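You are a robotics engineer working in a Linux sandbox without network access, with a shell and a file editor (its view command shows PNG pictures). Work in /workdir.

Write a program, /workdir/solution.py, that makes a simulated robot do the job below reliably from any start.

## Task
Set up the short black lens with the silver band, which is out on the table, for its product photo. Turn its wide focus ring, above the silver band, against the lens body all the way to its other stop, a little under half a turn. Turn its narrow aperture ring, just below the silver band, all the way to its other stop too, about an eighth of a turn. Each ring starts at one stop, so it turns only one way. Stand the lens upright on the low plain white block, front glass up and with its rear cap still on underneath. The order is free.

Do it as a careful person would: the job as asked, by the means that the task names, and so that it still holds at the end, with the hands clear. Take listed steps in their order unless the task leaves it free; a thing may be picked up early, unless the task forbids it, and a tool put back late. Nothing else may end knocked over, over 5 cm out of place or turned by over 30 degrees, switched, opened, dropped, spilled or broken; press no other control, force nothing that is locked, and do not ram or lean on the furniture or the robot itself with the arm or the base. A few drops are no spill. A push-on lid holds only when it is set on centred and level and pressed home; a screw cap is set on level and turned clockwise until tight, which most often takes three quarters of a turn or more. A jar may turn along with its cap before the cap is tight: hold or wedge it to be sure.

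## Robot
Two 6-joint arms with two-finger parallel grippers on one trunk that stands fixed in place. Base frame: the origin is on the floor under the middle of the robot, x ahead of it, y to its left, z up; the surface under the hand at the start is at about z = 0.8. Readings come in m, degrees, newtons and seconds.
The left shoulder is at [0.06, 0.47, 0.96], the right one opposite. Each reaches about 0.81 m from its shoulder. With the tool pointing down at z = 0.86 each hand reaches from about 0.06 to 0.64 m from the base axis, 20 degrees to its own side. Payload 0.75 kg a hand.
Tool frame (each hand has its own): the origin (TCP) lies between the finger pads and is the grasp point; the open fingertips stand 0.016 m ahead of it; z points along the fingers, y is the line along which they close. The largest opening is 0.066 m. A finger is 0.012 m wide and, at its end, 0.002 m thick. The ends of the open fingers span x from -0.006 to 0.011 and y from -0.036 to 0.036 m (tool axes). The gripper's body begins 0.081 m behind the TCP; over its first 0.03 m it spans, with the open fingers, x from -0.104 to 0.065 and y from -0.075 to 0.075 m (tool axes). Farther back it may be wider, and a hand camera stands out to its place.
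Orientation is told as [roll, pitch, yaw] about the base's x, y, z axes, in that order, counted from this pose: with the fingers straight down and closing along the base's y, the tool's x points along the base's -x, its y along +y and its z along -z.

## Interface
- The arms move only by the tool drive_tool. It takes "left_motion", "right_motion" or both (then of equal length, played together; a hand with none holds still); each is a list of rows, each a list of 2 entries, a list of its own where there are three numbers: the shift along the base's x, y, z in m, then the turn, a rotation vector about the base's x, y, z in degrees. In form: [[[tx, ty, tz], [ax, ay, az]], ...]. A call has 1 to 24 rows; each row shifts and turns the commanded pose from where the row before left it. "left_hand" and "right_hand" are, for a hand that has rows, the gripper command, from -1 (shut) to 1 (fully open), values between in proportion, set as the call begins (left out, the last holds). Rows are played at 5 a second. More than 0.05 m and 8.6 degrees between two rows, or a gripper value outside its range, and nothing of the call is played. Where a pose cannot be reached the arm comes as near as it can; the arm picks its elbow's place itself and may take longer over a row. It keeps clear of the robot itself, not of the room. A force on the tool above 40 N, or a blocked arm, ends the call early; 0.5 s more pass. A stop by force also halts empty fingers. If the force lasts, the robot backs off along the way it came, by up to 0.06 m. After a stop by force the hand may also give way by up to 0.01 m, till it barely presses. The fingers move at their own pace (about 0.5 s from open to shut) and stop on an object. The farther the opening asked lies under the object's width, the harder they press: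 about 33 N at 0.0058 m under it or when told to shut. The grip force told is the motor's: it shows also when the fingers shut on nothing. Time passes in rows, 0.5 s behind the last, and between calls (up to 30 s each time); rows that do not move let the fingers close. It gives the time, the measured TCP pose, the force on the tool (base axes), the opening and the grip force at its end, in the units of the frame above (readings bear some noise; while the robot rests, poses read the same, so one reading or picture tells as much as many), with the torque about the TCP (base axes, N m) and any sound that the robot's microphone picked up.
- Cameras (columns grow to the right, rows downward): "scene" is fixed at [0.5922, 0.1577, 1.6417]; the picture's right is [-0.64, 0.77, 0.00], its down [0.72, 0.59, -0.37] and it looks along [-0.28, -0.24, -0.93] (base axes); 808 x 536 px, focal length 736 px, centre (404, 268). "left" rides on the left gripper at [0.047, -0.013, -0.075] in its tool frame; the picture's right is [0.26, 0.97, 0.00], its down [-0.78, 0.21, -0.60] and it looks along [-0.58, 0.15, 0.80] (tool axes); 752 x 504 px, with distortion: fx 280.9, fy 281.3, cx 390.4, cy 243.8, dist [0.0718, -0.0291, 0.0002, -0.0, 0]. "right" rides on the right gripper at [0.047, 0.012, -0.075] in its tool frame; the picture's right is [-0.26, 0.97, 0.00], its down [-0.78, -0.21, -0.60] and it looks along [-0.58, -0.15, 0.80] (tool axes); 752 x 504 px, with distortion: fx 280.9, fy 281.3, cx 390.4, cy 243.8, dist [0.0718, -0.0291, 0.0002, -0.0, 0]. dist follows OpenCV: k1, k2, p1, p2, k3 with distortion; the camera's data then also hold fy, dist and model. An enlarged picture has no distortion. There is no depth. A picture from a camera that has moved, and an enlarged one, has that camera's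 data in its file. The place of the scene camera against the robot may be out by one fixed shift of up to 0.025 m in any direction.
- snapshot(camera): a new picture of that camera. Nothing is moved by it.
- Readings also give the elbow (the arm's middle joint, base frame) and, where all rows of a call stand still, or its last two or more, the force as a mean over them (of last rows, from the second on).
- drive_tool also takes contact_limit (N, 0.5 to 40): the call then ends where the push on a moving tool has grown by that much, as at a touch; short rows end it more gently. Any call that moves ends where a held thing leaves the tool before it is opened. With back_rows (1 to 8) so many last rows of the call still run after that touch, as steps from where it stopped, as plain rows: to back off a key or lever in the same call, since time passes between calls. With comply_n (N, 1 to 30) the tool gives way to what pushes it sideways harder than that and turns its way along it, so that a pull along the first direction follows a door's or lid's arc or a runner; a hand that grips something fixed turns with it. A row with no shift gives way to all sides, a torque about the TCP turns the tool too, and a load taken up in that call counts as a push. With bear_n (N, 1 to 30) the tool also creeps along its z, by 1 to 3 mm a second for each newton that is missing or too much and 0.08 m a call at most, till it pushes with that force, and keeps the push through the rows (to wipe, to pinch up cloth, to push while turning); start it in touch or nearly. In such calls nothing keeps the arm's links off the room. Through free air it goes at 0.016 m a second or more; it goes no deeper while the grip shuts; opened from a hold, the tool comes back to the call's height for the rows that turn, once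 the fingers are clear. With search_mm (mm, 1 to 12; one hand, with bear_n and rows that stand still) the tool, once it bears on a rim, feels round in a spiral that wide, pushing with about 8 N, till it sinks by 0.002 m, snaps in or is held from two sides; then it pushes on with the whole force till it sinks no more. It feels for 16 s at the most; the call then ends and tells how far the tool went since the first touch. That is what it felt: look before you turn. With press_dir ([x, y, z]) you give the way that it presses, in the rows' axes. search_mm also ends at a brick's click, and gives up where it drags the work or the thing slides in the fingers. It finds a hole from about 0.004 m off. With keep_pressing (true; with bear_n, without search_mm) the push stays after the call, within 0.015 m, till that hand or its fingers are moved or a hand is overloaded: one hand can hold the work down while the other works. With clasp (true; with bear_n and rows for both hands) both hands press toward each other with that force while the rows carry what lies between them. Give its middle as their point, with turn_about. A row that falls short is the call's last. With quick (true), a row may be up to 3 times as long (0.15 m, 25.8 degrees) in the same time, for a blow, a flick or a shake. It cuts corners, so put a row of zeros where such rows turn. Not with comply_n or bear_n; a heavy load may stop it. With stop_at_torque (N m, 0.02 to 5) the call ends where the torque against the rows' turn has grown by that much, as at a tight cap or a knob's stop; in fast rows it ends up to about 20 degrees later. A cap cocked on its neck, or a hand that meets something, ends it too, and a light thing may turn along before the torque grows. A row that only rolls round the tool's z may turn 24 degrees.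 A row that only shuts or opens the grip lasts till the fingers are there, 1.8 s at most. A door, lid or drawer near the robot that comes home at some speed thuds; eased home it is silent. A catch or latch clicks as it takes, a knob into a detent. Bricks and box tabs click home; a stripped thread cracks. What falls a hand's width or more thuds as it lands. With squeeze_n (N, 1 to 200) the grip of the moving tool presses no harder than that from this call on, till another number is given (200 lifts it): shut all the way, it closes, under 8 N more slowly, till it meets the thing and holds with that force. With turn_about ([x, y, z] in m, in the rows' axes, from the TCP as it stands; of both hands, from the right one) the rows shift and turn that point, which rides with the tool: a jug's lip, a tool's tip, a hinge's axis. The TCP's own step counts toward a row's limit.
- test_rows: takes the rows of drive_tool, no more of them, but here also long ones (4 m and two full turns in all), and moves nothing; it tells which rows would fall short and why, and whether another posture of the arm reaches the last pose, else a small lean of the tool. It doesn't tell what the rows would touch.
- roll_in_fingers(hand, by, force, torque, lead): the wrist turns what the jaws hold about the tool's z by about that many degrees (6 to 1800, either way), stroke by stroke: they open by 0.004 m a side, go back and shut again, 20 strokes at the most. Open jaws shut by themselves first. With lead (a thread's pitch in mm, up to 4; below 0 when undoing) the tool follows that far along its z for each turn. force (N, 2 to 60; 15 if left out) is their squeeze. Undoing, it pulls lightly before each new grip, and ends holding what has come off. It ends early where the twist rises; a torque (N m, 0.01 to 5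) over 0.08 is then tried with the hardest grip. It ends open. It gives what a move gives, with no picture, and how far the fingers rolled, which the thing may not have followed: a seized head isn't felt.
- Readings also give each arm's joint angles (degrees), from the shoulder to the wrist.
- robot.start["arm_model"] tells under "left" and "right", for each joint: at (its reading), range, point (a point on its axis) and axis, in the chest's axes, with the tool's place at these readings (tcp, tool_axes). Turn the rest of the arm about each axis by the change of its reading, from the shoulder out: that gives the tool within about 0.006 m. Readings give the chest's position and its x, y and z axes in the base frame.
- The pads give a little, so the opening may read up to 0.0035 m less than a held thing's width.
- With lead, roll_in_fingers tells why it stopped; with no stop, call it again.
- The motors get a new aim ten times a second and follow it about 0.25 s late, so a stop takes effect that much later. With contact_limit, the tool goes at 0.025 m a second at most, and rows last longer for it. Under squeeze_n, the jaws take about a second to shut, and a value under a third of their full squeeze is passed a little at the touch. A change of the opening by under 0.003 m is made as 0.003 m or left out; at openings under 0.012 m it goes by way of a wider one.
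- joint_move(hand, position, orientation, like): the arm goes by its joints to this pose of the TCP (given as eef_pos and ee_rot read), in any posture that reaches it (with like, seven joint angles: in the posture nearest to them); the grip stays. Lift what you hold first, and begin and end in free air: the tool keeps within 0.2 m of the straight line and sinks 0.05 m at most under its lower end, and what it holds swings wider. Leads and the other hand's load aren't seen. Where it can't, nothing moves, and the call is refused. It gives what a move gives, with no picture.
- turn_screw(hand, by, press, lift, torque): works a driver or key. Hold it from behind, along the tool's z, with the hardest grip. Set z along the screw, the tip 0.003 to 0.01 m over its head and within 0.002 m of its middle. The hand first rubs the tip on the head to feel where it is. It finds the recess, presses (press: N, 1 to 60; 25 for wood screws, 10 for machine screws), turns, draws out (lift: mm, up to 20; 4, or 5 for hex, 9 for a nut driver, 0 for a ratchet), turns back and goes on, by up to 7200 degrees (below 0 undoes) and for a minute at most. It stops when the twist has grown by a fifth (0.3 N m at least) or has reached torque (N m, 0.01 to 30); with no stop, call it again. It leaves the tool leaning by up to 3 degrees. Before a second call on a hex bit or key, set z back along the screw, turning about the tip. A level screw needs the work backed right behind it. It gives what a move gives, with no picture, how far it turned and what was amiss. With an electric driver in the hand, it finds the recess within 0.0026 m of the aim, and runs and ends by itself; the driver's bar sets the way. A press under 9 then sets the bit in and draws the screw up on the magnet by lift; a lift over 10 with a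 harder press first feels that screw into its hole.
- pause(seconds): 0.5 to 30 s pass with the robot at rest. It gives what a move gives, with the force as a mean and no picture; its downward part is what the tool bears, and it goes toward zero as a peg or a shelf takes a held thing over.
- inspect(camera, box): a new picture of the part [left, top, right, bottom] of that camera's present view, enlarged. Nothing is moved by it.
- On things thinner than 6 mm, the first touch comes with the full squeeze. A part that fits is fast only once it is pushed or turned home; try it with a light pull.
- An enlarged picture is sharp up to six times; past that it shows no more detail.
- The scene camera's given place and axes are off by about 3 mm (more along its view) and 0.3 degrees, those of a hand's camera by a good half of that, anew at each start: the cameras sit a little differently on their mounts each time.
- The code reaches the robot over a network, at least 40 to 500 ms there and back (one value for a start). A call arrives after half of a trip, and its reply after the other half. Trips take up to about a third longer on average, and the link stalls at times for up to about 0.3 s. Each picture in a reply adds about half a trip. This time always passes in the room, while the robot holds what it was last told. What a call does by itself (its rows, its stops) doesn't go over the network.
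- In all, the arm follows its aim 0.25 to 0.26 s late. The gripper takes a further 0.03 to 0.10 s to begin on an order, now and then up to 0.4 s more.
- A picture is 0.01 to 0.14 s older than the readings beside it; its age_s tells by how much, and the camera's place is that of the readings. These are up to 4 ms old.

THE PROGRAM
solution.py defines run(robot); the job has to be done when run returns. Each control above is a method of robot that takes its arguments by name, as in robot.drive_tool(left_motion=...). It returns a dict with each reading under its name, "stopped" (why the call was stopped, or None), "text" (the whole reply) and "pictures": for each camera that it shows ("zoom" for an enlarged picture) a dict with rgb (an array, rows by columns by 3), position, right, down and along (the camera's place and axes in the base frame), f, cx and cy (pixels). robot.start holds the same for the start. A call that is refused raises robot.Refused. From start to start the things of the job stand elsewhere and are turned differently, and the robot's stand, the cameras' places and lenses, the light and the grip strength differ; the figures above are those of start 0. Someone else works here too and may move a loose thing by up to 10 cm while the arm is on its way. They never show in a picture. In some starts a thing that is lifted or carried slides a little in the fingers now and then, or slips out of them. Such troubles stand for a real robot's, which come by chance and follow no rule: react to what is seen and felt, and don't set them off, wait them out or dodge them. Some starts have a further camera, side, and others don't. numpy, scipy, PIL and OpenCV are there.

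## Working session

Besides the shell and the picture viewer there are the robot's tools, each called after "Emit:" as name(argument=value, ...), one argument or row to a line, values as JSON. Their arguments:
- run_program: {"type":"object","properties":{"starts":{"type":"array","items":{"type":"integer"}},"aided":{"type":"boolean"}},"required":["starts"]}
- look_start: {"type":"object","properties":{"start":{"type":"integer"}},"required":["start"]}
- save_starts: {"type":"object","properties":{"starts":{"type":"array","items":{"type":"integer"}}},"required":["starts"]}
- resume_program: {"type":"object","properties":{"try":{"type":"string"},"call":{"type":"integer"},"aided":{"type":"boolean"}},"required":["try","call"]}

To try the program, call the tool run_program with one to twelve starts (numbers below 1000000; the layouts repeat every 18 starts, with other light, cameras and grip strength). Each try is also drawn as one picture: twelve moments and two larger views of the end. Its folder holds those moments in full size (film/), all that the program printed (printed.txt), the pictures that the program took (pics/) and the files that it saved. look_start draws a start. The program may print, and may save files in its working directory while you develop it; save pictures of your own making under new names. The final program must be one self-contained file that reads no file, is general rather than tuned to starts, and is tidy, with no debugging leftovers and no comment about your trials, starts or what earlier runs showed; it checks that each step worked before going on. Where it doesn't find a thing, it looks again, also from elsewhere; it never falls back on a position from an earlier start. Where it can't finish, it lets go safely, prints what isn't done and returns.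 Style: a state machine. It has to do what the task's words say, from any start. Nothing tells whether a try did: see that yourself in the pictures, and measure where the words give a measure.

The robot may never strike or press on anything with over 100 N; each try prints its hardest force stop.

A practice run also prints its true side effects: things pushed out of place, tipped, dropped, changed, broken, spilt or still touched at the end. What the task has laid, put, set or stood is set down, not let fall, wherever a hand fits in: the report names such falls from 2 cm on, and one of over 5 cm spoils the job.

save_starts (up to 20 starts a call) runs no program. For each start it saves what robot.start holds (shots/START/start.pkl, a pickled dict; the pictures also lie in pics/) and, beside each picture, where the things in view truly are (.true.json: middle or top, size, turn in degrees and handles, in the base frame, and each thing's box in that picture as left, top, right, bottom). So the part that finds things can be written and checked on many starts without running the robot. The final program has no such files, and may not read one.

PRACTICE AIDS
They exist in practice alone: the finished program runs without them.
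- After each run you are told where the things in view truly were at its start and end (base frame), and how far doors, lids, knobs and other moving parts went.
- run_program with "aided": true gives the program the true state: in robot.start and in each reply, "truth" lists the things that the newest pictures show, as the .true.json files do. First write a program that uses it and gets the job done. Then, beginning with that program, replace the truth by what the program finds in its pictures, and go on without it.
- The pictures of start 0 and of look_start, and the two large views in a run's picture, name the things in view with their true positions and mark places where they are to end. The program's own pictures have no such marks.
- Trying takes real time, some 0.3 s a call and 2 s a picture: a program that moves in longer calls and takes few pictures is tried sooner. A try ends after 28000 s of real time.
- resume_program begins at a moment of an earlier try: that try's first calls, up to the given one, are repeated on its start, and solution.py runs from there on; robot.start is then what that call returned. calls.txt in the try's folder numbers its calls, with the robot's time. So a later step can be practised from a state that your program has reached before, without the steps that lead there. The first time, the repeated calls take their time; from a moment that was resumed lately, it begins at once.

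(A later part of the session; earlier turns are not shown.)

```bash
cd /workdir; cat src/a_head.py src/b_vision.py
```

```text
"""Sets a lens up for its product photo.

The left hand holds the lens by its front barrel from above and rolls it, while the right hand
pinches first the aperture ring and then the focus ring, until each is felt at its other stop.
The right hand then stands the lens on the white block, watched by the left hand's camera.
Lengths are in metres, angles in degrees.
"""
from collections import namedtuple

import cv2
import numpy as np
from scipy.ndimage import map_coordinates
from scipy.optimize import least_squares
from scipy.spatial.transform import Rotation

UP = np.array([0.0, 0.0, 1.0])
TABLE = 0.8
BLOCK_SIDE, BLOCK_HEIGHT = 0.09, 0.04

# The lens as a stack of cylinders, from its foot up: bottom, top, radius, 1 if silver.
PROFILE = np.array([
    (0.0000, 0.0118, 0.0292, 0),   # rear cap
    (0.0118, 0.0156, 0.0289, 1),   # mount
    (0.0156, 0.0214, 0.0316, 0),   # aperture ring, grip
    (0.0214, 0.0270, 0.0309, 0),   # aperture ring, numbers
    (0.0270, 0.0344, 0.0322, 1),   # silver band
    (0.0344, 0.0375, 0.0318, 0),
    (0.0375, 0.0443, 0.0329, 0),   # focus ring, scale
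    (0.0443, 0.0701, 0.0333, 0),   # focus ring, grip
    (0.0701, 0.0715, 0.0320, 0),
    (0.0715, 0.0890, 0.0300, 0),   # front barrel
])
LENS_MIDDLE = 0.045

# Outline of the open finger on the tool's +y side, as the hand's camera sees it (tool axes).
FINGER_EDGES = np.array([(-0.0149, 0.0363, -0.0237), (-0.0020, 0.0332, 0.0163),
                         (0.0079, 0.0336, 0.0174), (0.0148, 0.0437, -0.0126)])
FINGER_SHAPE = np.array([(-0.0330, 0.0406, -0.080), (-0.0020, 0.0332, 0.0163), (0.0079, 0.0336, 0.0174),
                         (0.0225, 0.0550, -0.046), (0.0200, 0.0700, -0.060), (-0.0300, 0.0700, -0.080)])
OPEN_WIDTH = 0.066

Pose = namedtuple('Pose', 'p R')
Lens = namedtuple('Lens', 'foot axis')
Block = namedtuple('Block', 'top yaw')
Ring = namedtuple('Ring', 'name span height short pitch widths squeeze lift lead')

# For each ring: its travel; the height of the pinch on the lens and how far short of the lens's axis
# the fingertips end; the right hand's pitch; the openings that tell a good pinch, and its force; how
# high the lens is held meanwhile; and how far the left hand begins turned from the right one's way.
RINGS = (Ring('aperture', 45, 0.0200, 0.001, 20, (0.0610, 0.0637), 20, 0.030, 20),
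         Ring('focus', 150, 0.0600, 0.007, 12, (0.0635, 0.0660), 20, 0.012, 85))

LENS_SAG = np.array(0.9)
MOST_TROUBLES = 0


# ---------------------------------------------------------------- geometry

def turn(vector):
    return Rotation.from_rotvec(vector, degrees=True).as_matrix()


def turn_between(first, second):
    return Rotation.from_matrix(second @ first.T).as_rotvec(degrees=True)


def about_y(angle):
    c, s = np.cos(np.radians(angle)), np.sin(np.radians(angle))
    return np.array([[c, 0, s], [0, 1, 0], [-s, 0, c]])


def about_z(angle):
    c, s = np.cos(np.radians(angle)), np.sin(np.radians(angle))
    return np.array([[c, -s, 0], [s, c, 0], [0, 0, 1]])


def heading(azimuth):
    return about_z(azimuth)[:, 0]


def azimuth_of(vector):
    return np.degrees(np.arctan2(vector[1], vector[0]))


def angle_between(a, b):
    return np.degrees(np.arctan2(np.linalg.norm(np.cross(a, b)), a @ b))


def frame_of(axis):
    """The shortest rotation that takes the vertical onto axis."""
    normal = np.cross(UP, axis)
    return turn(normal / (np.linalg.norm(normal) + 1e-12) * angle_between(UP, axis))


def aim(azimuth, pitch):
    """Tool axes for fingers that point along azimuth, pitch below level, and close sideways."""
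    return about_z(azimuth) @ about_y(90 + pitch)


def flat(vector):
    return np.hypot(vector[..., 0], vector[..., 1])


def lattice(*axes):
    return np.stack(np.meshgrid(*axes, indexing='ij'), -1).reshape(-1, len(axes))


def peaks(points, scores, count, apart):
    """The best points that lie at least `apart` from each other."""
    scores, found = scores.copy(), []
    while len(found) < count and scores.max() > 0:
        found.append(points[scores.argmax()])
        scores[np.linalg.norm(points - found[-1], axis=1) < apart] = 0
    return found


# ---------------------------------------------------------------- vision

class View:
    """A picture, as brightness and its logarithm, with the camera that took it."""

    def __init__(self, picture):
        self.eye = np.array(picture['position'], float)
        u, _, v = np.linalg.svd([picture['right'], picture['down'], picture['along']])
        self.axes = u @ v
        self.focal = np.array([picture['f'], picture.get('fy', picture['f'])])
        self.centre = np.array([picture['cx'], picture['cy']]) - 0.5
        self.dist = np.array(picture.get('dist', np.zeros(5)), float)
        self.light = cv2.GaussianBlur(picture['rgb'].mean(2).astype(np.float32) + 12, (0, 0), 0.8)
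        self.gray = np.log(self.light)
        self.clear = np.zeros(self.gray.shape, np.uint8)
        self.clear[3:-3, 3:-3] = 1

    def project(self, points):
        local = (points - self.eye) @ self.axes.T
        depth = np.maximum(local[..., 2], 1e-3)
        x, y = local[..., 0] / depth, local[..., 1] / depth
        r = np.minimum(x * x + y * y, 3.0)
        k1, k2, p1, p2, k3 = self.dist
        gain = 1 + r * (k1 + r * (k2 + r * k3))
        bent = [x * gain + 2 * p1 * x * y + p2 * (r + 2 * x * x), y * gain + p1 * (r + 2 * y * y) + 2 * p2 * x * y]
        return np.stack(bent, -1) * self.focal + self.centre

    def normals(self, points, tangents, outward):
        """Picture places of edge points, and the edges' normals there, on the outward side."""
        uv = self.project(points)
        along = self.project(points + tangents * 1e-4) - uv
        normal = np.c_[-along[:, 1], along[:, 0]] / (flat(along)[:, None] + 1e-12)
        return uv, normal * np.sign(((self.project(points + outward * 1e-4) - uv) * normal).sum(1))[:, None]

    def pixel(self, image, uv):
        height, width = image.shape
        return image[np.clip(uv[..., 1] + 0.5, 0, height - 1).astype(int),
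                     np.clip(uv[..., 0] + 0.5, 0, width - 1).astype(int)]

    def shows(self, uv):
        return self.pixel(self.clear, uv) > 0

    def hide(self, corners):
        """Leaves a polygon in space out of all searches."""
        share = np.linspace(0, 1, 12)[:, None]
        rim = np.vstack([a + (b - a) * share for a, b in zip(corners, np.roll(corners, -1, 0))])
        outline = [np.round(self.project(rim)).astype(np.int32)]
        cv2.fillPoly(self.clear, outline, 0)
        cv2.polylines(self.clear, outline, True, 0, 7)

    def edges_near(self, uv, normal, reach):
        """The clearest step from dark to bright along each normal: its place and its weight."""
        steps = np.arange(-reach, reach + 0.1, 0.5)
        line = uv[:, None] + normal[:, None] * np.r_[steps[0] - 1, steps[0] - 0.5, steps,
                                                     steps[-1] + 0.5, steps[-1] + 1][None, :, None]
        values = map_coordinates(self.light, [line[..., 1], line[..., 0]], order=1, mode='nearest')
        rise = (values[:, 4:] - values[:, :-4]) / values.mean(1)[:, None]
        best = (rise * np.exp(-0.5 * (steps / reach) ** 2)).argmax(1)
        inner, rows = np.clip(best, 1, len(steps) - 2), np.arange(len(best))
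        before, peak, after = rise[rows, inner - 1], rise[rows, inner], rise[rows, inner + 1]
        offset = steps[inner] + 0.25 * np.clip((before - after) / np.minimum(before - 2 * peak + after, -1e-6), -2, 2)
        return uv + normal * offset[:, None], np.clip((peak - 0.08) / 0.2, 0, 1) * (best == inner)


def finger_offset(view, tool):
    """How far the open fingers lie from where the camera's data put them (tool axes).

    Returns that and the share of their edges that the picture bears out."""
    points, tangents, outward = [], [], []
    for side in (1, -1):
        corners = FINGER_EDGES * (1, side, 1)
        for a, b, count in zip(corners[:-1], corners[1:], (14, 5, 12)):
            run = a + (b - a) * np.linspace(0, 1, count + 2)[1:-1, None]
            points.append(run)
            tangents.append(np.tile(b - a, (count, 1)))
            outward.append(run - (0.002, 0.036 * side, -0.005))
    points, tangents, outward = (np.vstack(part) @ tool.R.T for part in (points, tangents, outward))
    points, offset = points + tool.p, np.zeros(3)
    for reach in (16, 10, 5, 3):
        uv, normal = view.normals(points + offset / 1000, tangents, outward)
        found, weight = view.edges_near(uv, normal, reach)
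        fit = least_squares(lambda x: ((view.project(points + x / 1000) - found) * normal).sum(1) * weight,
                            offset, loss='cauchy', f_scale=reach / 8)
        offset = fit.x
    matched = (weight > 0.5) & (abs(fit.fun) < 1.2)
    return tool.R.T @ offset / 1000, matched.mean() * (np.linalg.norm(offset) < 8)


def first_hit(eye, rays):
    """Distance to the lens along each ray (lens axes), and what is hit: 0 black, 1 silver, 2 nothing."""
    a = (rays[:, :2] ** 2).sum(1)[:, None] + 1e-12
    b = (rays[:, :2] @ eye[:2])[:, None]
    square = b * b - a * (eye[:2] @ eye[:2] - PROFILE[:, 2] ** 2)
    root = np.sqrt(np.maximum(square, 0))
    climb = np.where(abs(rays[:, 2]) < 1e-9, 1e-9, rays[:, 2])[:, None]
    low, high = (PROFILE[:, 0] - eye[2]) / climb, (PROFILE[:, 1] - eye[2]) / climb
    enter = np.maximum((-b - root) / a, np.minimum(low, high))
    leave = np.minimum((-b + root) / a, np.maximum(low, high))
    enter = np.where((square > 0) & (enter < leave) & (enter > 0), enter, np.inf)
    distance = enter.min(1)
    return distance, np.where(np.isfinite(distance), PROFILE[enter.argmin(1), 3], 2)


def lens_edges(view, lens):
    """The black-to-bright edges that the lens would show: points (lens axes), places, normals."""
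    frame = frame_of(lens.axis)
    eye = frame.T @ (view.eye - lens.foot)
    facing = np.arctan2(eye[1], eye[0])
    angles = facing + np.linspace(0, 2 * np.pi, 72, endpoint=False)
    circle = np.c_[np.cos(angles), np.sin(angles), 0 * angles]
    points, tangents = [], []
    for bottom, top, radius, _ in PROFILE:
        for height in (bottom, top):
            points.append(circle * radius + UP * height)
            tangents.append(np.cross(UP, circle))
        if flat(eye) > radius:
            heights = np.arange(bottom + 0.001, top - 0.0005, 0.0015)[:, None]
            for side in (1, -1):
                flank = np.degrees(facing + side * np.arccos(radius / flat(eye)))
                points.append(heading(flank) * radius + UP * heights)
                tangents.append(np.tile(UP, (len(heights), 1)))
    points, tangents = np.vstack(points), np.vstack(tangents)
    distance = np.linalg.norm(points - eye, axis=1)
    across = np.cross(points - eye, tangents)
    across /= np.linalg.norm(across, axis=1)[:, None] + 1e-12
    (near_a, a), (near_b, b), (_, wide_a), (_, wide_b) = (
        first_hit(eye, (points + across * gap - eye) / distance[:, None]) for gap in (2e-4, -2e-4, 12e-4, -12e-4))
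    keep = ((a == 0) != (b == 0)) & (a == wide_a) & (b == wide_b) & (np.maximum(near_a, near_b) > distance - 0.002)
    outward = across[keep] * np.where(a[keep] > 0, 1, -1)[:, None]
    uv, normal = view.normals(lens.foot + points[keep] @ frame.T, tangents[keep] @ frame.T, outward @ frame.T)
    return points[keep], uv, normal


def fit_lens(view, lens, guess, lean):
    """Draws the lens onto the picture's edges; its axis is expected within about `lean` of the guess's.

    Returns the lens and the share of its outline that the picture bears out."""
    for reach in (9, 6, 4, 3, 3):
        points, uv, normal = lens_edges(view, lens)
        shown = view.shows(uv)
        if shown.sum() < 30:
            return lens, 0.0
        points, normal, frame = points[shown], normal[shown], frame_of(lens.axis)
        found, weight = view.edges_near(uv[shown], normal, reach)
        middle = lens.foot + lens.axis * LENS_MIDDLE

        def moved(x):
            axes = turn(frame @ (x[3], x[4], 0)) @ frame
            return middle + x[:3] / 1000 - axes[:, 2] * LENS_MIDDLE, axes

        def misses(x):
            foot, axes = moved(x)
            return ((view.project(foot + points @ axes.T) - found) * normal).sum(1)

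        def cost(x):
            miss, scale = misses(x) * weight, max(0.5, reach / 6)
            soft = np.sign(miss) * scale * np.sqrt(np.log1p((miss / scale) ** 2))
            foot, axes = moved(x)
            return np.r_[soft, np.degrees(axes[:, 2] - guess.axis) / lean, (foot - guess.foot) / 0.015]

        best = least_squares(cost, np.zeros(5), max_nfev=12).x
        foot, axes = moved(best)
        lens = Lens(foot, axes[:, 2])
    matched = (weight > 0.3) & (abs(misses(best)) < 1.2)
    return lens, matched.sum() / max(shown.sum(), 0.6 * len(shown))


def track_lens(view, guess, lean=4.0, reach=0.018):
    """Finds the lens within reach of a guess. Returns it and the share of its outline seen."""
    points, uv, normal = lens_edges(view, guess)
    if view.shows(uv).sum() < 20:
        return guess, 0.0
    points, normal = guess.foot + points[::2] @ frame_of(guess.axis).T, normal[::2]
    shifts = lattice(*[np.linspace(-reach, reach, 13)] * 3)
    uv = view.project(points + shifts[:, None])
    span = normal * max(2.0, reach / 9 * view.focal[0] / np.linalg.norm(points.mean(0) - view.eye))
    rise = np.clip(view.pixel(view.gray, uv + span) - view.pixel(view.gray, uv - span), -0.6, 0.6)
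    scores = (rise * view.shows(uv)).mean(1) * (1 - 0.05 * np.linalg.norm(shifts, axis=1) / reach)
    best = guess, 0.0
    for shift in peaks(shifts, scores, 3, reach / 2) + [np.zeros(3)]:
        start = Lens(guess.foot + shift, guess.axis)
        result = track_lens(view, start, lean) if reach > 0.02 else fit_lens(view, start, guess, lean)
        if result[1] > best[1]:
            best = result
        if best[1] > 0.7:
            break
    return best


def search_lens(view, level):
    """Finds the lens standing anywhere in reach at that level. Returns it and the share of it seen."""
    feet = lattice(np.arange(0.25, 0.74, 0.005), np.arange(-0.3, 0.36, 0.005), [level])
    away = (feet - view.eye) * (1, 1, 0)
    away /= flat(away)[:, None] + 1e-9
    side = np.cross(UP, away)

    def brightness(offsets):
        uv = np.stack([view.project(feet + away * a + side * s + UP * h) for a, s, h in offsets])
        return view.pixel(view.gray, uv), view.shows(uv)

    inside, inside_shown = brightness([(0, s, h) for s in (-0.022, 0, 0.022) for h in (0.006, 0.05, 0.08)]
                                      + [(0.02, 0, 0.085), (-0.02, 0, 0.004)])
    outside, outside_shown = brightness([(0, s, h) for s in (-0.044, 0.044) for h in (0.0, 0.045, 0.089)]
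                                        + [(a * 0.04, s, 0.045 + a * 0.045) for a in (1, -1) for s in (-0.022, 0.022)])
    dark = (inside * inside_shown).sum(0) / np.maximum(inside_shown.sum(0), 1)
    scores = (np.clip(outside - dark, 0, 1.5) * outside_shown).mean(0) - 0.5
    scores *= (inside_shown.mean(0) > 0.8) & (np.linalg.norm(feet - view.eye, axis=1) < view.focal[0] / 500)
    best = None, 0.0
    for foot in peaks(feet, scores, 5, 0.03):
        lens, share = track_lens(view, Lens(foot, UP), lean=2.0)
        if share > best[1] and abs(lens.foot[2] - level) < 0.06:
            best = lens, share
        if best[1] > 0.7:
            break
    return best


def search_block(view, centre, up, reach):
    """Finds the block's square top in the plane through centre, within reach of it.

    The top is a little brighter than the block's sides and the shade around it. Returns the
    block and how clearly its edges show (0 to 1)."""
    step, frame = 0.0015, frame_of(up)
    count, half = int((reach + BLOCK_SIDE) / step), round(BLOCK_SIDE / 2 / step)
    ticks = np.arange(-count, count + 1) * step
    offsets = np.stack(np.meshgrid(ticks, ticks, [0.0]), -1)[:, :, 0]
    uv = view.project(centre + offsets @ frame.T).astype(np.float32)
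    plane, shown = cv2.remap(view.gray, uv, None, cv2.INTER_LINEAR), view.shows(uv)
    if shown.sum() < 1000:
        return None, 0.0
    white = shown & (plane > np.percentile(plane[shown], 85) - 0.7)
    white = cv2.erode(white.astype(np.float32), np.ones((9, 9)))
    ridge = np.array([[0.25, 0, -0.75, -0.75, 0, 0.75, 0.75, 0, -0.25]], np.float32)
    best = None, 0.0
    for yaw in range(0, 90, 3):
        warp = cv2.getRotationMatrix2D((count, count), yaw, 1)
        image, valid = (cv2.warpAffine(layer, warp, plane.shape) for layer in (plane, white))
        pairs = []
        for gray, mask in ((image, valid), (image.T.copy(), valid.T)):
            rise = np.clip(cv2.filter2D(cv2.blur(gray, (1, 3)), -1, ridge) / 0.08, -1, 1) * mask
            line = cv2.blur(rise, (1, 2 * half - 3))
            rising, falling = (np.maximum(side, cv2.dilate(side, np.ones((1, 3))) * 0.9) for side in (line, -line))
            pairs.append(np.maximum(np.roll(rising, half, 1) + np.roll(falling, -half, 1), 0) / 2)
        scores = np.sqrt(pairs[0] * pairs[1].T) * (flat(offsets) < reach)
        row, column = np.unravel_index(scores.argmax(), scores.shape)
        if scores[row, column] > best[1]:
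            best = Block(centre + frame @ about_z(yaw) @ offsets[row, column], yaw), scores[row, column]
    return best
```

```bash
cd /workdir; cat src/c_arm.py
```

```text
# ---------------------------------------------------------------- arms

class Trouble(Exception):
    """A step did not go as planned."""


class Arm:
    """One arm with its gripper and camera.

    Joints are waist, shoulder, elbow, forearm twist, wrist bend and wrist roll. They sag and
    stick, so every move leads them by their friction and ends with a small fading shake that
    leaves them in the middle of their dead bands, where they stay."""

    SHAKE = (1.1, 1.1, -0.9, -0.9, 0.7, 0.7, 0, 0)
    LIMITS = np.array([120, 90, 160, 165, 104, 172])

    def __init__(self, robot, side, readings):
        self.robot, self.side, self.readings = robot, side, readings
        model, chest = robot.start['arm_model'][side], np.array(robot.start['chest position'])
        points = np.array(model['point'])
        self.shoulder = chest + points[1]
        self.upper, self.fore, self.hand = np.linalg.norm(
            np.diff([points[1], points[3], points[5], model['tcp']], axis=0), axis=1)
        self.sense = np.sign(model['axis'][0][2])
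        self.bend_sign = 1
        self.command = self.pose
        self.bias = np.zeros(6)
        self.held_width = None
        view, tool = View(robot.start['pictures'][side]), self.pose
        self.mount = Pose(tool.R.T @ (view.eye - tool.p), view.axes @ tool.R)
        self.finger_shift, self.finger_share = finger_offset(view, tool)

    # readings

    @property
    def pose(self):
        angles = Rotation.from_euler('xyz', self.readings[self.side + '_ee_rot'], degrees=True)
        return Pose(np.array(self.readings[self.side + '_eef_pos']), angles.as_matrix() @ about_y(180))

    @property
    def width(self):
        return self.readings[self.side + '_width']

    @property
    def twist(self):
        """Torque on the tool about the vertical."""
        return self.readings[self.side + '_ft_torque'][2]

    def look(self):
        """A picture from the hand's camera, placed so that it is true to the fingers."""
        view = View(self.robot.snapshot(camera=self.side)['pictures'][self.side])
        axes = view.axes.T @ self.mount.R
        tool = Pose(view.eye - axes @ self.mount.p, axes)
        if self.finger_share < 0.95 and self.width > OPEN_WIDTH - 0.0003:
            shift, share = finger_offset(view, tool)
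            if share > self.finger_share:
                self.finger_shift, self.finger_share = shift, share
        view.eye -= tool.R @ self.finger_shift * (self.finger_share > 0.5)
        shape = FINGER_SHAPE - (0, (OPEN_WIDTH - self.width) / 2, 0)
        for side in (1, -1):
            view.hide(tool.p + (shape * (1, side, 1)) @ tool.R.T)
        return view

    # kinematics

    def pose_at(self, q):
        upper, fore = about_z(q[0]) @ about_y(q[1]), about_z(q[0]) @ about_y(q[1] + q[2])
        tool = fore @ about_z(q[3]) @ about_y(q[4]) @ about_z(q[5])
        return Pose(self.shoulder + upper[:, 2] * self.upper + fore[:, 2] * self.fore + tool[:, 2] * self.hand, tool)

    def joints_for(self, pose):
        wrist = pose.p - pose.R[:, 2] * self.hand - self.shoulder
        span, a, b = np.linalg.norm(wrist), self.upper, self.fore
        cosines = [(a * a + span * span - b * b) / (2 * a * span), (span * span - a * a - b * b) / (2 * a * b)]
        inner, elbow = np.degrees(np.arccos(np.clip(cosines, -1, 1)))
        waist, shoulder = azimuth_of(wrist), angle_between(UP, wrist) - inner
        rest, sign = (about_z(waist) @ about_y(shoulder + elbow)).T @ pose.R, self.bend_sign
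        return np.array([waist, shoulder, elbow, azimuth_of(rest[:, 2] * sign), sign * angle_between(UP, rest[:, 2]),
                         azimuth_of(rest[2] * (-sign, sign, 0))])

    def reaches(self, pose, margin=1.0):
        """Whether the pose is clear of the joints' limits, a straight elbow and a straight wrist."""
        q = self.joints_for(pose)
        return (abs(q) < self.LIMITS).all() and q[2] > 12 + 20 * margin and abs(q[4]) > 5 + 15 * margin

    def friction(self, q):
        """Sag and half the dead band of each joint."""
        tool = self.pose_at(q)
        wrist = flat(tool.p - tool.R[:, 2] * self.hand - self.shoulder)
        sag = np.array([0, 3.3 * wrist + flat(tool.p - self.shoulder) - 0.75, 0.5, 0, 0.2 * flat(tool.R[:, 2]), 0])
        if self.held_width:
            reach = flat(tool.p - self.shoulder)
            sag += LENS_SAG * (0, reach, reach - self.upper * np.sin(np.radians(q[1])), 0, 0, 0)
        return sag + self.bias, np.array([0.2, 0.2 + 2.15 * wrist, 0.47, 0.25, 0.35, 0.3])

    # motion

    def note(self, reply):
        self.readings.update(reply)
        if reply['stopped']:
            self.command = self.pose
            raise Trouble(f'{self.side} arm stopped: {reply["stopped"]}')

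    def rows_through(self, path):
        rows = []
        for pose in map(self.pose_at, path):
            shift, spin = pose.p - self.command.p, turn_between(self.command.R, pose.R)
            parts = int(max(np.linalg.norm(shift) / 0.049, np.linalg.norm(spin) / 8.5)) + 1
            rows += [[(shift / parts).tolist(), (spin / parts).tolist()]] * parts
            self.command = pose
        return rows

    def play(self, path, **options):
        rows = self.rows_through(path)
        for chunk in np.array_split(np.arange(len(rows)), (len(rows) + 23) // 24):
            self.note(self.robot.drive_tool(**{self.side + '_motion': [rows[i] for i in chunk]}, **options))
        if self.held_width and self.width < self.held_width - 0.004:
            raise Trouble(f'the lens has left the {self.side} hand')

    def line_to(self, goal, step, lead=None):
        """Joint commands along the straight line to goal, and how far each then leads into its dead band."""
        start = self.pose
        spin = turn_between(start.R, goal.R)
        count = int(max(np.linalg.norm(goal.p - start.p) / step, np.linalg.norm(spin) / 6)) + 1
        q, lead, path = self.joints_for(start), np.zeros(6) if lead is None else lead, []
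        for share in np.arange(1, count + 1) / count:
            pose = Pose(start.p + (goal.p - start.p) * share, turn(spin * share) @ start.R)
            if not self.reaches(pose, margin=0):
                raise Trouble(f'the {self.side} arm cannot reach there')
            last, q = q, self.joints_for(pose)
            sag, band = self.friction(q)
            lead = np.clip(lead + (q - last) / 0.2, -0.85, 0.85)
            path.append(q - sag + lead * band)
        return path, lead

    def move(self, goal, step=0.025, tolerance=0.01):
        """Goes straight to goal, till the tool is within tolerance, and half of it across the fingers."""
        q = self.joints_for(goal)
        for _ in range(5):
            path, lead = self.line_to(goal, step)
            sag, band = self.friction(q)
            self.play(path + [q - sag + band * np.where(lead < 0, -1, 1) * size for size in self.SHAKE])
            self.bias += np.clip(self.joints_for(self.pose) - q, -1, 1) * (0.3, 0.6, 0.5, 0.2, 0.4, 0.2)
            miss = self.pose.p - goal.p
            if np.linalg.norm(miss) < tolerance and abs(miss @ goal.R[:, 1]) < tolerance / 2:
                break

    def shift(self, by, **options):
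        self.move(Pose(self.pose.p + by, self.pose.R), **options)

    def swing(self, goal, bend_sign):
        """Goes to goal by the joints, through free air, into the posture with that wrist bend."""
        self.bend_sign = bend_sign
        q = self.joints_for(goal)
        like = [q[0] * self.sense, q[1] - 11, 0, q[2] + 11, q[3] * self.sense, q[4], q[5] * self.sense]
        angles = Rotation.from_matrix(goal.R @ about_y(180)).as_euler('xyz', degrees=True)
        reply = self.robot.joint_move(hand=self.side, position=goal.p.tolist(), orientation=angles.tolist(),
                                      like=[float(angle) for angle in like])
        self.command, self.bias = goal, np.zeros(6)
        self.note(reply)

    def at_ease(self):
        """The joint command under which the arm stays where it is without pushing."""
        q = self.joints_for(self.pose)
        return q - self.friction(q)[0]

    def roll_path(self, by, rows):
        q = self.joints_for(self.command)
        return [q - np.eye(6)[5] * by * (row + 1) / rows for row in range(rows)]

    def roll(self, by, speed=8.0):
        """Turns the downward tool anticlockwise, seen from above, by its last joint alone."""
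        path = self.roll_path(by, int(abs(by) / speed) + 1)
        self.play(path + path[-1:])

    def close(self, squeeze):
        self.play([self.joints_for(self.command)] * 6, **{self.side + '_hand': -1, 'squeeze_n': squeeze})

    def open(self):
        self.held_width = None
        self.play([self.at_ease()] * 4, **{self.side + '_hand': 1})

    def touch_down(self, drop):
        """Lowers what the hand holds by about drop, till it stands."""
        floor = self.pose.p[2] - drop
        if drop > 0.012:
            self.shift(-UP * (drop - 0.008), step=0.008)
        start, heights = self.pose, []
        for depth in np.arange(0.004, start.p[2] - floor + 0.04, 0.004):
            q = self.joints_for(Pose(start.p - UP * depth, start.R))
            sag, band = self.friction(q)
            lead = np.clip((q - self.joints_for(start)) / 0.3, -0.85, 0.85)
            self.play([q - sag + lead * band] * 2)
            heights.append(self.pose.p[2])
            if len(heights) > 2 and heights[-3] - heights[-1] < 0.0025 and heights[-1] - start.p[2] + depth > 0.007:
                return
        raise Trouble('found nothing to set the lens on')
```

```bash
cd /workdir; cat src/d_job.py; cat dev/wrap.py
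```

```text
# ---------------------------------------------------------------- the job

def hold_pose(lens, azimuth, pitch, height, contact):
    """The tool's pose that puts `contact` (tool axes) on the lens's axis at that height."""
    axes = frame_of(lens.axis) @ aim(azimuth, pitch)
    return Pose(lens.foot + lens.axis * height - axes @ contact, axes)


def barrel_pose(lens, azimuth, pitch):
    return hold_pose(lens, azimuth, pitch, 0.0835, (0.001 if pitch == 90 else 0.0027, 0, 0.011))


def ring_pose(lens, azimuth, ring):
    """The fingertips' upper corners lie on the ring, a little short of its widest place."""
    short = Lens(lens.foot - heading(azimuth) * ring.short, lens.axis)
    return hold_pose(short, azimuth, ring.pitch, ring.height, FINGER_EDGES[1] * (1, 0, 1))


def distance_to_line(point, start, end):
    way = (end - start) * (1, 1, 0)
    return flat(start + way * np.clip((point - start) @ way / (way @ way + 1e-9), 0, 1) - point)


class Job:
    """The state machine: each state is a method that returns the next one."""

    def __init__(self, robot):
        self.robot = robot
        readings = dict(robot.start)
        self.left, self.right = Arm(robot, 'left', readings), Arm(robot, 'right', readings)
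        self.lens = self.block = None
        self.azimuth = 0.0          # along which the right hand comes to the lens
        self.rest_height = TABLE    # of the holding tool, when the lens would stand
        self.in_hand = None         # the lens in the holding tool's axes
        self.turned = {ring: 0.0 for ring in RINGS}
        self.rings_left = list(RINGS)
        self.placed = False

    def run(self):
        state, troubles = self.survey, 0
        while state and troubles <= MOST_TROUBLES:
            try:
                state = state()
            except (Trouble, self.robot.Refused) as trouble:
                print(f'{state.__name__}: {trouble}')
                troubles += 1
                self.let_go()
                state = self.survey
        undone = [f'the {ring.name} ring is not at its other stop' for ring in self.rings_left]
        undone += ['the lens is not standing on the block'] * (not self.placed)
        print('Not done: ' + '; '.join(undone) if undone else 'Done.')

    # seeing

    def fixed_views(self):
        for camera in ('scene', 'side'):
            if camera in self.robot.start['pictures']:
                yield View(self.robot.snapshot(camera=camera)['pictures'][camera])

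    def all_views(self):
        """Pictures from the fixed cameras, then from the left hand in several places."""
        yield from self.fixed_views()
        for azimuth, out in ((-42, 0.40), (-60, 0.48), (-25, 0.45), (-50, 0.55), (-75, 0.45)):
            place = self.left.shoulder + heading(azimuth) * out
            self.left.move(Pose(np.r_[place[:2], TABLE + 0.26], aim(azimuth, 62)), step=0.04, tolerance=0.03)
            yield self.left.look()

    def see_lens(self, arm, reach=0.018):
        """Follows the lens with a hand's camera."""
        lens, share = track_lens(arm.look(), self.lens, reach=reach)
        if share < 0.5 or angle_between(lens.axis, UP) > 14:
            raise Trouble(f'the {arm.side} camera does not show the lens where it was')
        self.lens = lens

    def see_block(self, view):
        block, share = search_block(view, np.array([0.5, 0.0, TABLE + BLOCK_HEIGHT]), UP, 0.32)
        if share > 0.4:
            self.block = block
        return share > 0.4

    def lens_in_hand(self, arm):
        tool = arm.pose
        return Lens(tool.p + tool.R @ self.in_hand.foot, tool.R @ self.in_hand.axis)

    def check_hold(self, arm):
        """Sees how the lens sits in the hand now, and that the fingers still have enough of it."""
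        before = self.lens = self.lens_in_hand(arm)
        self.see_lens(arm)
        tool = arm.pose
        self.in_hand = Lens(tool.R.T @ (self.lens.foot - tool.p), tool.R.T @ self.lens.axis)
        self.rest_height += before.foot[2] - self.lens.foot[2]
        if (tool.p + tool.R @ FINGER_EDGES[2] - self.lens.foot) @ self.lens.axis > 0.085:
            raise Trouble('the lens has slid to the fingertips')

    # moving

    def park(self, arm):
        side = np.sign(arm.shoulder[1])
        azimuth, out, height, pitch = (-48, 0.34, 0.27, 75) if side > 0 else (42, 0.40, 0.23, 10)
        place = arm.shoulder + heading(azimuth) * out
        goal = Pose(np.r_[place[:2], TABLE + height], aim(azimuth, pitch))
        if np.linalg.norm(arm.pose.p - goal.p) > 0.03 or np.linalg.norm(turn_between(arm.pose.R, goal.R)) > 8 \
                or not arm.bias.any():
            arm.swing(goal, int(side))

    def rise(self, arm):
        """Takes the hand up, clear of the lens's top."""
        gap = TABLE + 0.16 - arm.pose.p[2]
        if gap > -0.04:
            arm.shift(UP * max(gap, 0.04), step=0.008)

    def home_in(self, arm, pose_for, stages):
        """Brings the hand to pose_for(lens) by stages of (offset, tolerance), looking at each."""
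        for number, (offset, tolerance) in enumerate(stages):
            for _ in range(4):
                goal = pose_for(self.lens)
                arm.move(Pose(goal.p + offset, goal.R), step=(0.03, 0.012, 0.005)[number], tolerance=tolerance * 0.8)
                self.see_lens(arm, reach=0.018 if number else 0.045)
                miss = pose_for(self.lens).p + offset - arm.pose.p
                if np.linalg.norm(miss) < tolerance and abs(miss @ goal.R[:, 1]) < tolerance * 0.6:
                    break
                if number == len(stages) - 1 and np.linalg.norm(miss) > 0.008:
                    raise Trouble('the lens is not between the fingers')
            else:
                raise Trouble(f'the {arm.side} hand does not come to the lens')

    def take(self, arm, azimuth, pitch):
        """Grips the standing lens by its front barrel."""
        self.home_in(arm, lambda lens: barrel_pose(lens, azimuth, pitch),
                     [(UP * 0.07, 0.02), (UP * 0.022, 0.003), (UP * 0, 0.003)])
        arm.close(8)
        arm.close(200)
        if not 0.057 < arm.width < 0.061:
            raise Trouble('the fingers are not on the barrel')
        tool = arm.pose
        arm.held_width, self.rest_height = arm.width, tool.p[2]
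        self.in_hand = Lens(tool.R.T @ (self.lens.foot - tool.p), tool.R.T @ self.lens.axis)

    def lift(self, arm, height):
        arm.shift(UP * (self.rest_height + height - arm.pose.p[2]), step=0.008, tolerance=0.004)
        self.check_hold(arm)

    def set_down(self, arm):
        arm.touch_down(arm.pose.p[2] - self.rest_height)
        self.lens = self.lens_in_hand(arm)
        arm.open()
        self.rise(arm)

    def release_ring(self):
        """Opens the right hand and draws it back. The lens rolls on meanwhile, so that a brushing
        finger can only turn the ring toward its new stop."""
        left, right = self.left, self.right
        left.play([left.at_ease()] * 2)
        right.open()
        start = right.pose
        back, _ = right.line_to(Pose(start.p - heading(self.azimuth) * 0.012, start.R), 0.0025)
        rows = right.rows_through(back)
        left.note(self.robot.drive_tool(right_motion=rows,
                                        left_motion=left.rows_through(left.roll_path(-6 * len(rows), len(rows)))))
        right.shift(-heading(self.azimuth) * 0.035, step=0.01)

    def let_go(self):
        """Sets the lens down if it is held, and takes both hands clear of it."""
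        def right_off_ring():
            if self.left.held_width and flat(self.right.pose.p - self.left.pose.p) < 0.07:
                self.right.open()
                self.right.shift(-heading(self.azimuth) * 0.05, step=0.01)

        def put_down(arm):
            if arm.held_width and arm.width > arm.held_width - 0.004:
                arm.touch_down(arm.pose.p[2] - self.rest_height)

        steps = [right_off_ring]
        for arm in (self.right, self.left):
            steps += [lambda arm=arm: put_down(arm), arm.open, lambda arm=arm: self.rise(arm)]
        for step in steps + [lambda: self.park(self.right), lambda: self.park(self.left)]:
            try:
                step()
            except (Trouble, self.robot.Refused) as trouble:
                print(f'letting go: {trouble}')

    # planning

    def room_beside_block(self, foot, azimuth):
        """How far the block's middle is from the way of the camera under the right hand."""
        way = heading(azimuth)
        return distance_to_line(self.block.top, foot - way * 0.075, foot - way * 0.19)

    def best_azimuth(self, foot):
        """The right hand's best way to rings of a lens at foot, as (cost, azimuth); None if there is none."""
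        lens, choices = Lens(np.r_[foot[:2], TABLE + 0.02], UP), []
        for azimuth in range(0, 61, 10):
            room = self.room_beside_block(foot, azimuth)
            if room > 0.11 and all(self.right.reaches(ring_pose(lens, azimuth, ring)) for ring in RINGS):
                choices.append((max(0, 0.15 - room) + abs(azimuth - 40) / 2000, azimuth))
        return min(choices, default=None)

    def workable(self, foot, margin):
        above = barrel_pose(Lens(np.r_[foot[:2], TABLE + 0.035], UP), 40, 90)
        return self.left.reaches(above, margin) and self.best_azimuth(foot)

    def work_spot(self):
        """The nearest place where both hands can work on the lens."""
        foot, choices = self.lens.foot, []
        for spot in lattice(np.arange(0.38, 0.53, 0.01), np.arange(0.02, 0.22, 0.01), [foot[2]]):
            way = flat(spot - self.block.top) > 0.125 and self.workable(spot, 1.3)
            if way:
                choices.append((flat(spot - foot) + way[0] + 3 * max(0, min(foot[0], 0.46) - spot[0]), tuple(spot)))
        if not choices:
            raise Trouble('there is no room to work on the lens')
        return np.array(min(choices)[1])

    def plan_carry(self, arms, start, goal):
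        """A hand, a pitch and the azimuths at both ends with which to carry the lens from start to goal."""
        for arm, pitch in arms:
            for swerve in (0, -15, -30, -45) if arm is self.left else (-15, -30, -45, 0):
                for end_swerve in (swerve, -25, -45):
                    ends = np.array([azimuth_of(start - arm.shoulder) + swerve,
                                     azimuth_of(goal - arm.shoulder) + end_swerve])
                    way = [(start + (goal - start) * share + UP * height, ends @ (1 - share, share))
                           for share, height in ((0, 0), (0, 0.07), (0.25, 0), (0.5, 0), (0.75, 0), (1, 0), (1, 0.05))]
                    if all(arm.reaches(barrel_pose(Lens(foot, UP), azimuth, pitch), 0.7) for foot, azimuth in way):
                        return arm, pitch, *ends
        raise Trouble('the lens is out of reach')

    # states

    def survey(self):
        self.park(self.right)
        self.park(self.left)
        lens, block_seen = None, False
        for view in self.all_views():
            block_seen = block_seen or self.see_block(view)
            if lens is None:
                found, share = search_lens(view, TABLE)
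                lens = found if share > 0.6 else None
            if lens and block_seen:
                self.lens = Lens(np.r_[lens.foot[:2], TABLE], UP)
                return self.choose
        raise Trouble('the lens is not in sight' if lens is None else 'the block is not in sight')

    def choose(self):
        if not self.rings_left:
            return self.carry
        return self.hold if self.workable(self.lens.foot, 0.8) else self.fetch

    def fetch(self):
        """Brings the lens to where both hands can work on it."""
        spot = self.work_spot()
        arms = [(self.left, 70), (self.left, 60), (self.left, 50), (self.right, 25), (self.left, 40), (self.left, 32)]
        arm, pitch, first, last = self.plan_carry(arms, self.lens.foot, spot)
        self.take(arm, first, pitch)
        start = self.lens.foot
        in_the_way = distance_to_line(self.block.top, start, spot) < min(0.12, flat(self.block.top - start) - 0.005)
        self.lift(arm, 0.012 + BLOCK_HEIGHT * in_the_way)
        self.slide_lens(arm, np.r_[spot[:2], self.lens.foot[2]], last - first)
        self.set_down(arm)
        if arm is self.right:
            self.park(arm)
        return self.choose

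    def slide_lens(self, arm, foot, spin=0.0):
        """Carries the held lens's foot to that place, turning it about the vertical on the way."""
        axes = about_z(spin) @ arm.pose.R
        arm.move(Pose(foot - axes @ self.in_hand.foot, axes), step=0.012, tolerance=0.004)
        self.check_hold(arm)

    def hold(self):
        """The left hand takes the lens from above."""
        self.azimuth = self.best_azimuth(self.lens.foot)[1]
        self.take(self.left, self.azimuth + 20, 90)
        return self.turn_ring

    def turn_ring(self):
        left, right, ring = self.left, self.right, self.rings_left[0]
        yaw, roll = azimuth_of(-left.pose.R[:, 0]), left.joints_for(left.command)[5]
        left.roll(min(self.azimuth + ring.lead - yaw, roll + 165))
        self.lift(left, ring.lift)
        back = -heading(self.azimuth)
        self.home_in(right, lambda lens: ring_pose(lens, self.azimuth, ring),
                     [(back * 0.07 + UP * 0.03, 0.02), (back * 0.025, 0.004), (back * 0, 0.003)])
        right.close(ring.squeeze)
        width = right.width
        if not ring.widths[0] < width < ring.widths[1]:
            raise Trouble(f'the fingers are not on the {ring.name} ring')
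        turned = 0
        while turned < ring.span + 20:
            step = 15 if turned < ring.span - 50 else 3
            left.roll(-step, speed=5)
            turned += step
            if right.width < width - 0.0012:
                break
        self.release_ring()
        self.rings_left.remove(ring)
        return self.turn_ring if self.rings_left else self.put_back

    def put_back(self):
        self.right.shift(-heading(self.azimuth) * 0.03 + UP * 0.05)
        self.check_hold(self.left)
        self.set_down(self.left)
        return self.survey

    def carry(self):
        """The right hand takes the lens and brings it over the block."""
        right = self.right
        _, pitch, first, last = self.plan_carry([(right, 25), (right, 18)], self.lens.foot, self.block.top)
        seen = self.lens.foot
        self.take(right, first, pitch)
        goal = self.block.top + (self.lens.foot - seen) * (1, 1, 0)
        self.lift(right, BLOCK_HEIGHT + 0.014)
        self.rest_height += BLOCK_HEIGHT
        self.slide_lens(right, np.r_[goal[:2], self.lens.foot[2]], last - first)
        return self.place

    def watch_block(self, clearance):
        """From the left hand: the lens, and the block's middle from its foot."""
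        left, foot = self.left, self.lens.foot
        azimuth = azimuth_of(foot - left.shoulder)
        out = min(flat(foot - left.shoulder) - 0.19, 0.57)
        goal = Pose(np.r_[(left.shoulder + heading(azimuth) * out)[:2], TABLE + 0.24], aim(azimuth, 60))
        if np.linalg.norm(left.pose.p - goal.p) > 0.03:
            left.move(goal, step=0.03, tolerance=0.03)
        view = left.look()
        lens, share = track_lens(view, self.lens, reach=0.045)
        if share < 0.5:
            raise Trouble('the left camera does not show the lens')
        block, share = search_block(view, lens.foot - lens.axis * clearance, lens.axis, 0.15)
        if share < 0.25:
            raise Trouble('the left camera does not show the block')
        return lens, (block.top - lens.foot) * (1, 1, 0)

    def place(self):
        right = self.right
        for _ in range(4):
            _, miss = self.watch_block(right.pose.p[2] - self.rest_height)
            if flat(miss) < 0.006:
                self.set_down(right)
                return self.check
            self.slide_lens(right, self.lens.foot + miss)
        raise Trouble('the lens does not come over the block')

    def check(self):
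        self.right.shift(-heading(azimuth_of(self.right.pose.R[:, 2])) * 0.08 + UP * 0.03)
        lens, miss = self.watch_block(0)
        if flat(miss) > 0.016 or angle_between(lens.axis, UP) > 10:
            raise Trouble('the lens does not stand in the middle of the block')
        self.placed = True
        self.park(self.right)
        self.park(self.left)


def run(robot):
    Job(robot).run()


# ======== dev wrapper
import pickle, time
np.set_printoptions(precision=1, suppress=True, linewidth=200)
LOG=[];TR={};NP=[0];FULL=open('trace.txt','w')
def P(*a): print(*a,file=FULL,flush=True)
def tr():
    o=''
    if 'rear lens cap' in TR:
        t=TR['rear lens cap'];o+=f" cap{t['centre']} y{t['yaw']} t{t['tilt']}"
    for n,k in(('focus ring','foc'),('fixed telephoto aperture ring','ap')):
        if n in TR:o+=f" {k} {TR[n]['now']}"
    return o
class Spy:
    def __init__(s,r): s.r=r;s.start=r.start;s.Refused=r.Refused;s.n=0;LOG.append(('start',{},r.start))
    def __getattr__(s,name):
        def f(**k):
            r=getattr(s.r,name)(**k);s.n+=1;LOG.append((name,k,r))
            for t in r.get('truth',[]): TR[t['name']]=t
            if name!='snapshot':
                for h in('left','right'):
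                    if h+'_motion' in k or k.get('hand')==h:
                        ex=[l for l in r['text'].split('\n') if l.split(':')[0] not in r]
                        P(f"  #{s.n} {r['time']:.0f}s {name[:5]} {h[0]} n{len(k.get(h+'_motion',[]))} p{np.array(r[h+'_eef_pos'])*1e3} F{np.array(r[h+'_force'])} Tz {r['left_ft_torque'][2]:.2f} {r['right_ft_torque'][2]:.2f} w {r['left_width']*1e3:.1f} {r['right_width']*1e3:.1f} q{np.delete(r[h+'_joint angles'],2)}",k.get(h+'_hand',''),r['stopped'] or '',ex or '',tr() if r.get('truth') else '')
            return r
        return f
def overlay(view,lens=None,block=None,up=UP):
    im=cv2.cvtColor((255*((view.light-12).clip(0)/255.)**.6).astype('uint8'),cv2.COLOR_GRAY2BGR);im[...,0]=np.where(view.clear>0,im[...,0],120)
    if lens is not None:
        for p in lens_edges(view,lens)[1]: cv2.circle(im,tuple(np.clip(np.round(p),-999,9999).astype(int).tolist()),0,(0,255,0),-1)
    if block is not None:
        c=np.array([[1,1,0],[1,-1,0],[-1,-1,0],[-1,1,0]])*.045@(frame_of(up)@about_z(block.yaw)).T+block.top
        for p in view.project(c): cv2.circle(im,tuple(np.clip(np.round(p),-999,9999).astype(int).tolist()),2,(0,0,255),-1)
    NP[0]+=1;cv2.imwrite(f'v{NP[0]:03d}.jpg',im);return NP[0]
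DEPTH=[0]
def spy_fn(name):
    f=globals()[name]
    def g(view,*a,**k):
        DEPTH[0]+=1
        try: r=f(view,*a,**k)
        finally: DEPTH[0]-=1
        if DEPTH[0]==0:
            if isinstance(r[0],Lens): P(f' {name} v{overlay(view,lens=r[0])} foot{r[0].foot*1e3} tilt{np.degrees(r[0].axis[:2])} share {r[1]:.2f}',tr())
            elif r[0] is None: P(f' {name} v{overlay(view)} none')
            else: P(f' {name} v{overlay(view,block=r[0],up=a[1])} top{r[0].top*1e3} yaw {r[0].yaw} share {r[1]:.2f}',TR.get('low display block',{}).get('centre',''))
        return r
    globals()[name]=g
for n in('track_lens','search_lens','search_block'): spy_fn(n)
def spy_m(cls,name,after=None):
    f=getattr(cls,name)
    def g(self,*a,**k):
        if not after: P(name.upper(),[getattr(x,'side',x) for x in a if not callable(x) and not isinstance(x,list)])
        r=f(self,*a,**k)
        if after: after(self,*a,**k)
        return r
    g.__name__=name;setattr(cls,name,g)
for n in 'survey fetch hold turn_ring put_back carry place check take lift set_down release_ring let_go stand_up'.split():
    if hasattr(Job,n): spy_m(Job,n)
spy_m(Arm,'move',lambda s,goal,**k:P(f'   move {s.side[0]} miss{(s.pose.p-goal.p)*1e3} rot{turn_between(goal.R,s.pose.R)} bias{np.round(s.bias,1)}'))
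def run(robot):
    spy=Spy(robot)
    try:
        j=Job(spy);P('cal',j.left.finger_shift*1e3,j.left.finger_share,j.right.finger_shift*1e3,j.right.finger_share);j.run()
    finally: pickle.dump(LOG,open('log.pkl','wb'))
```

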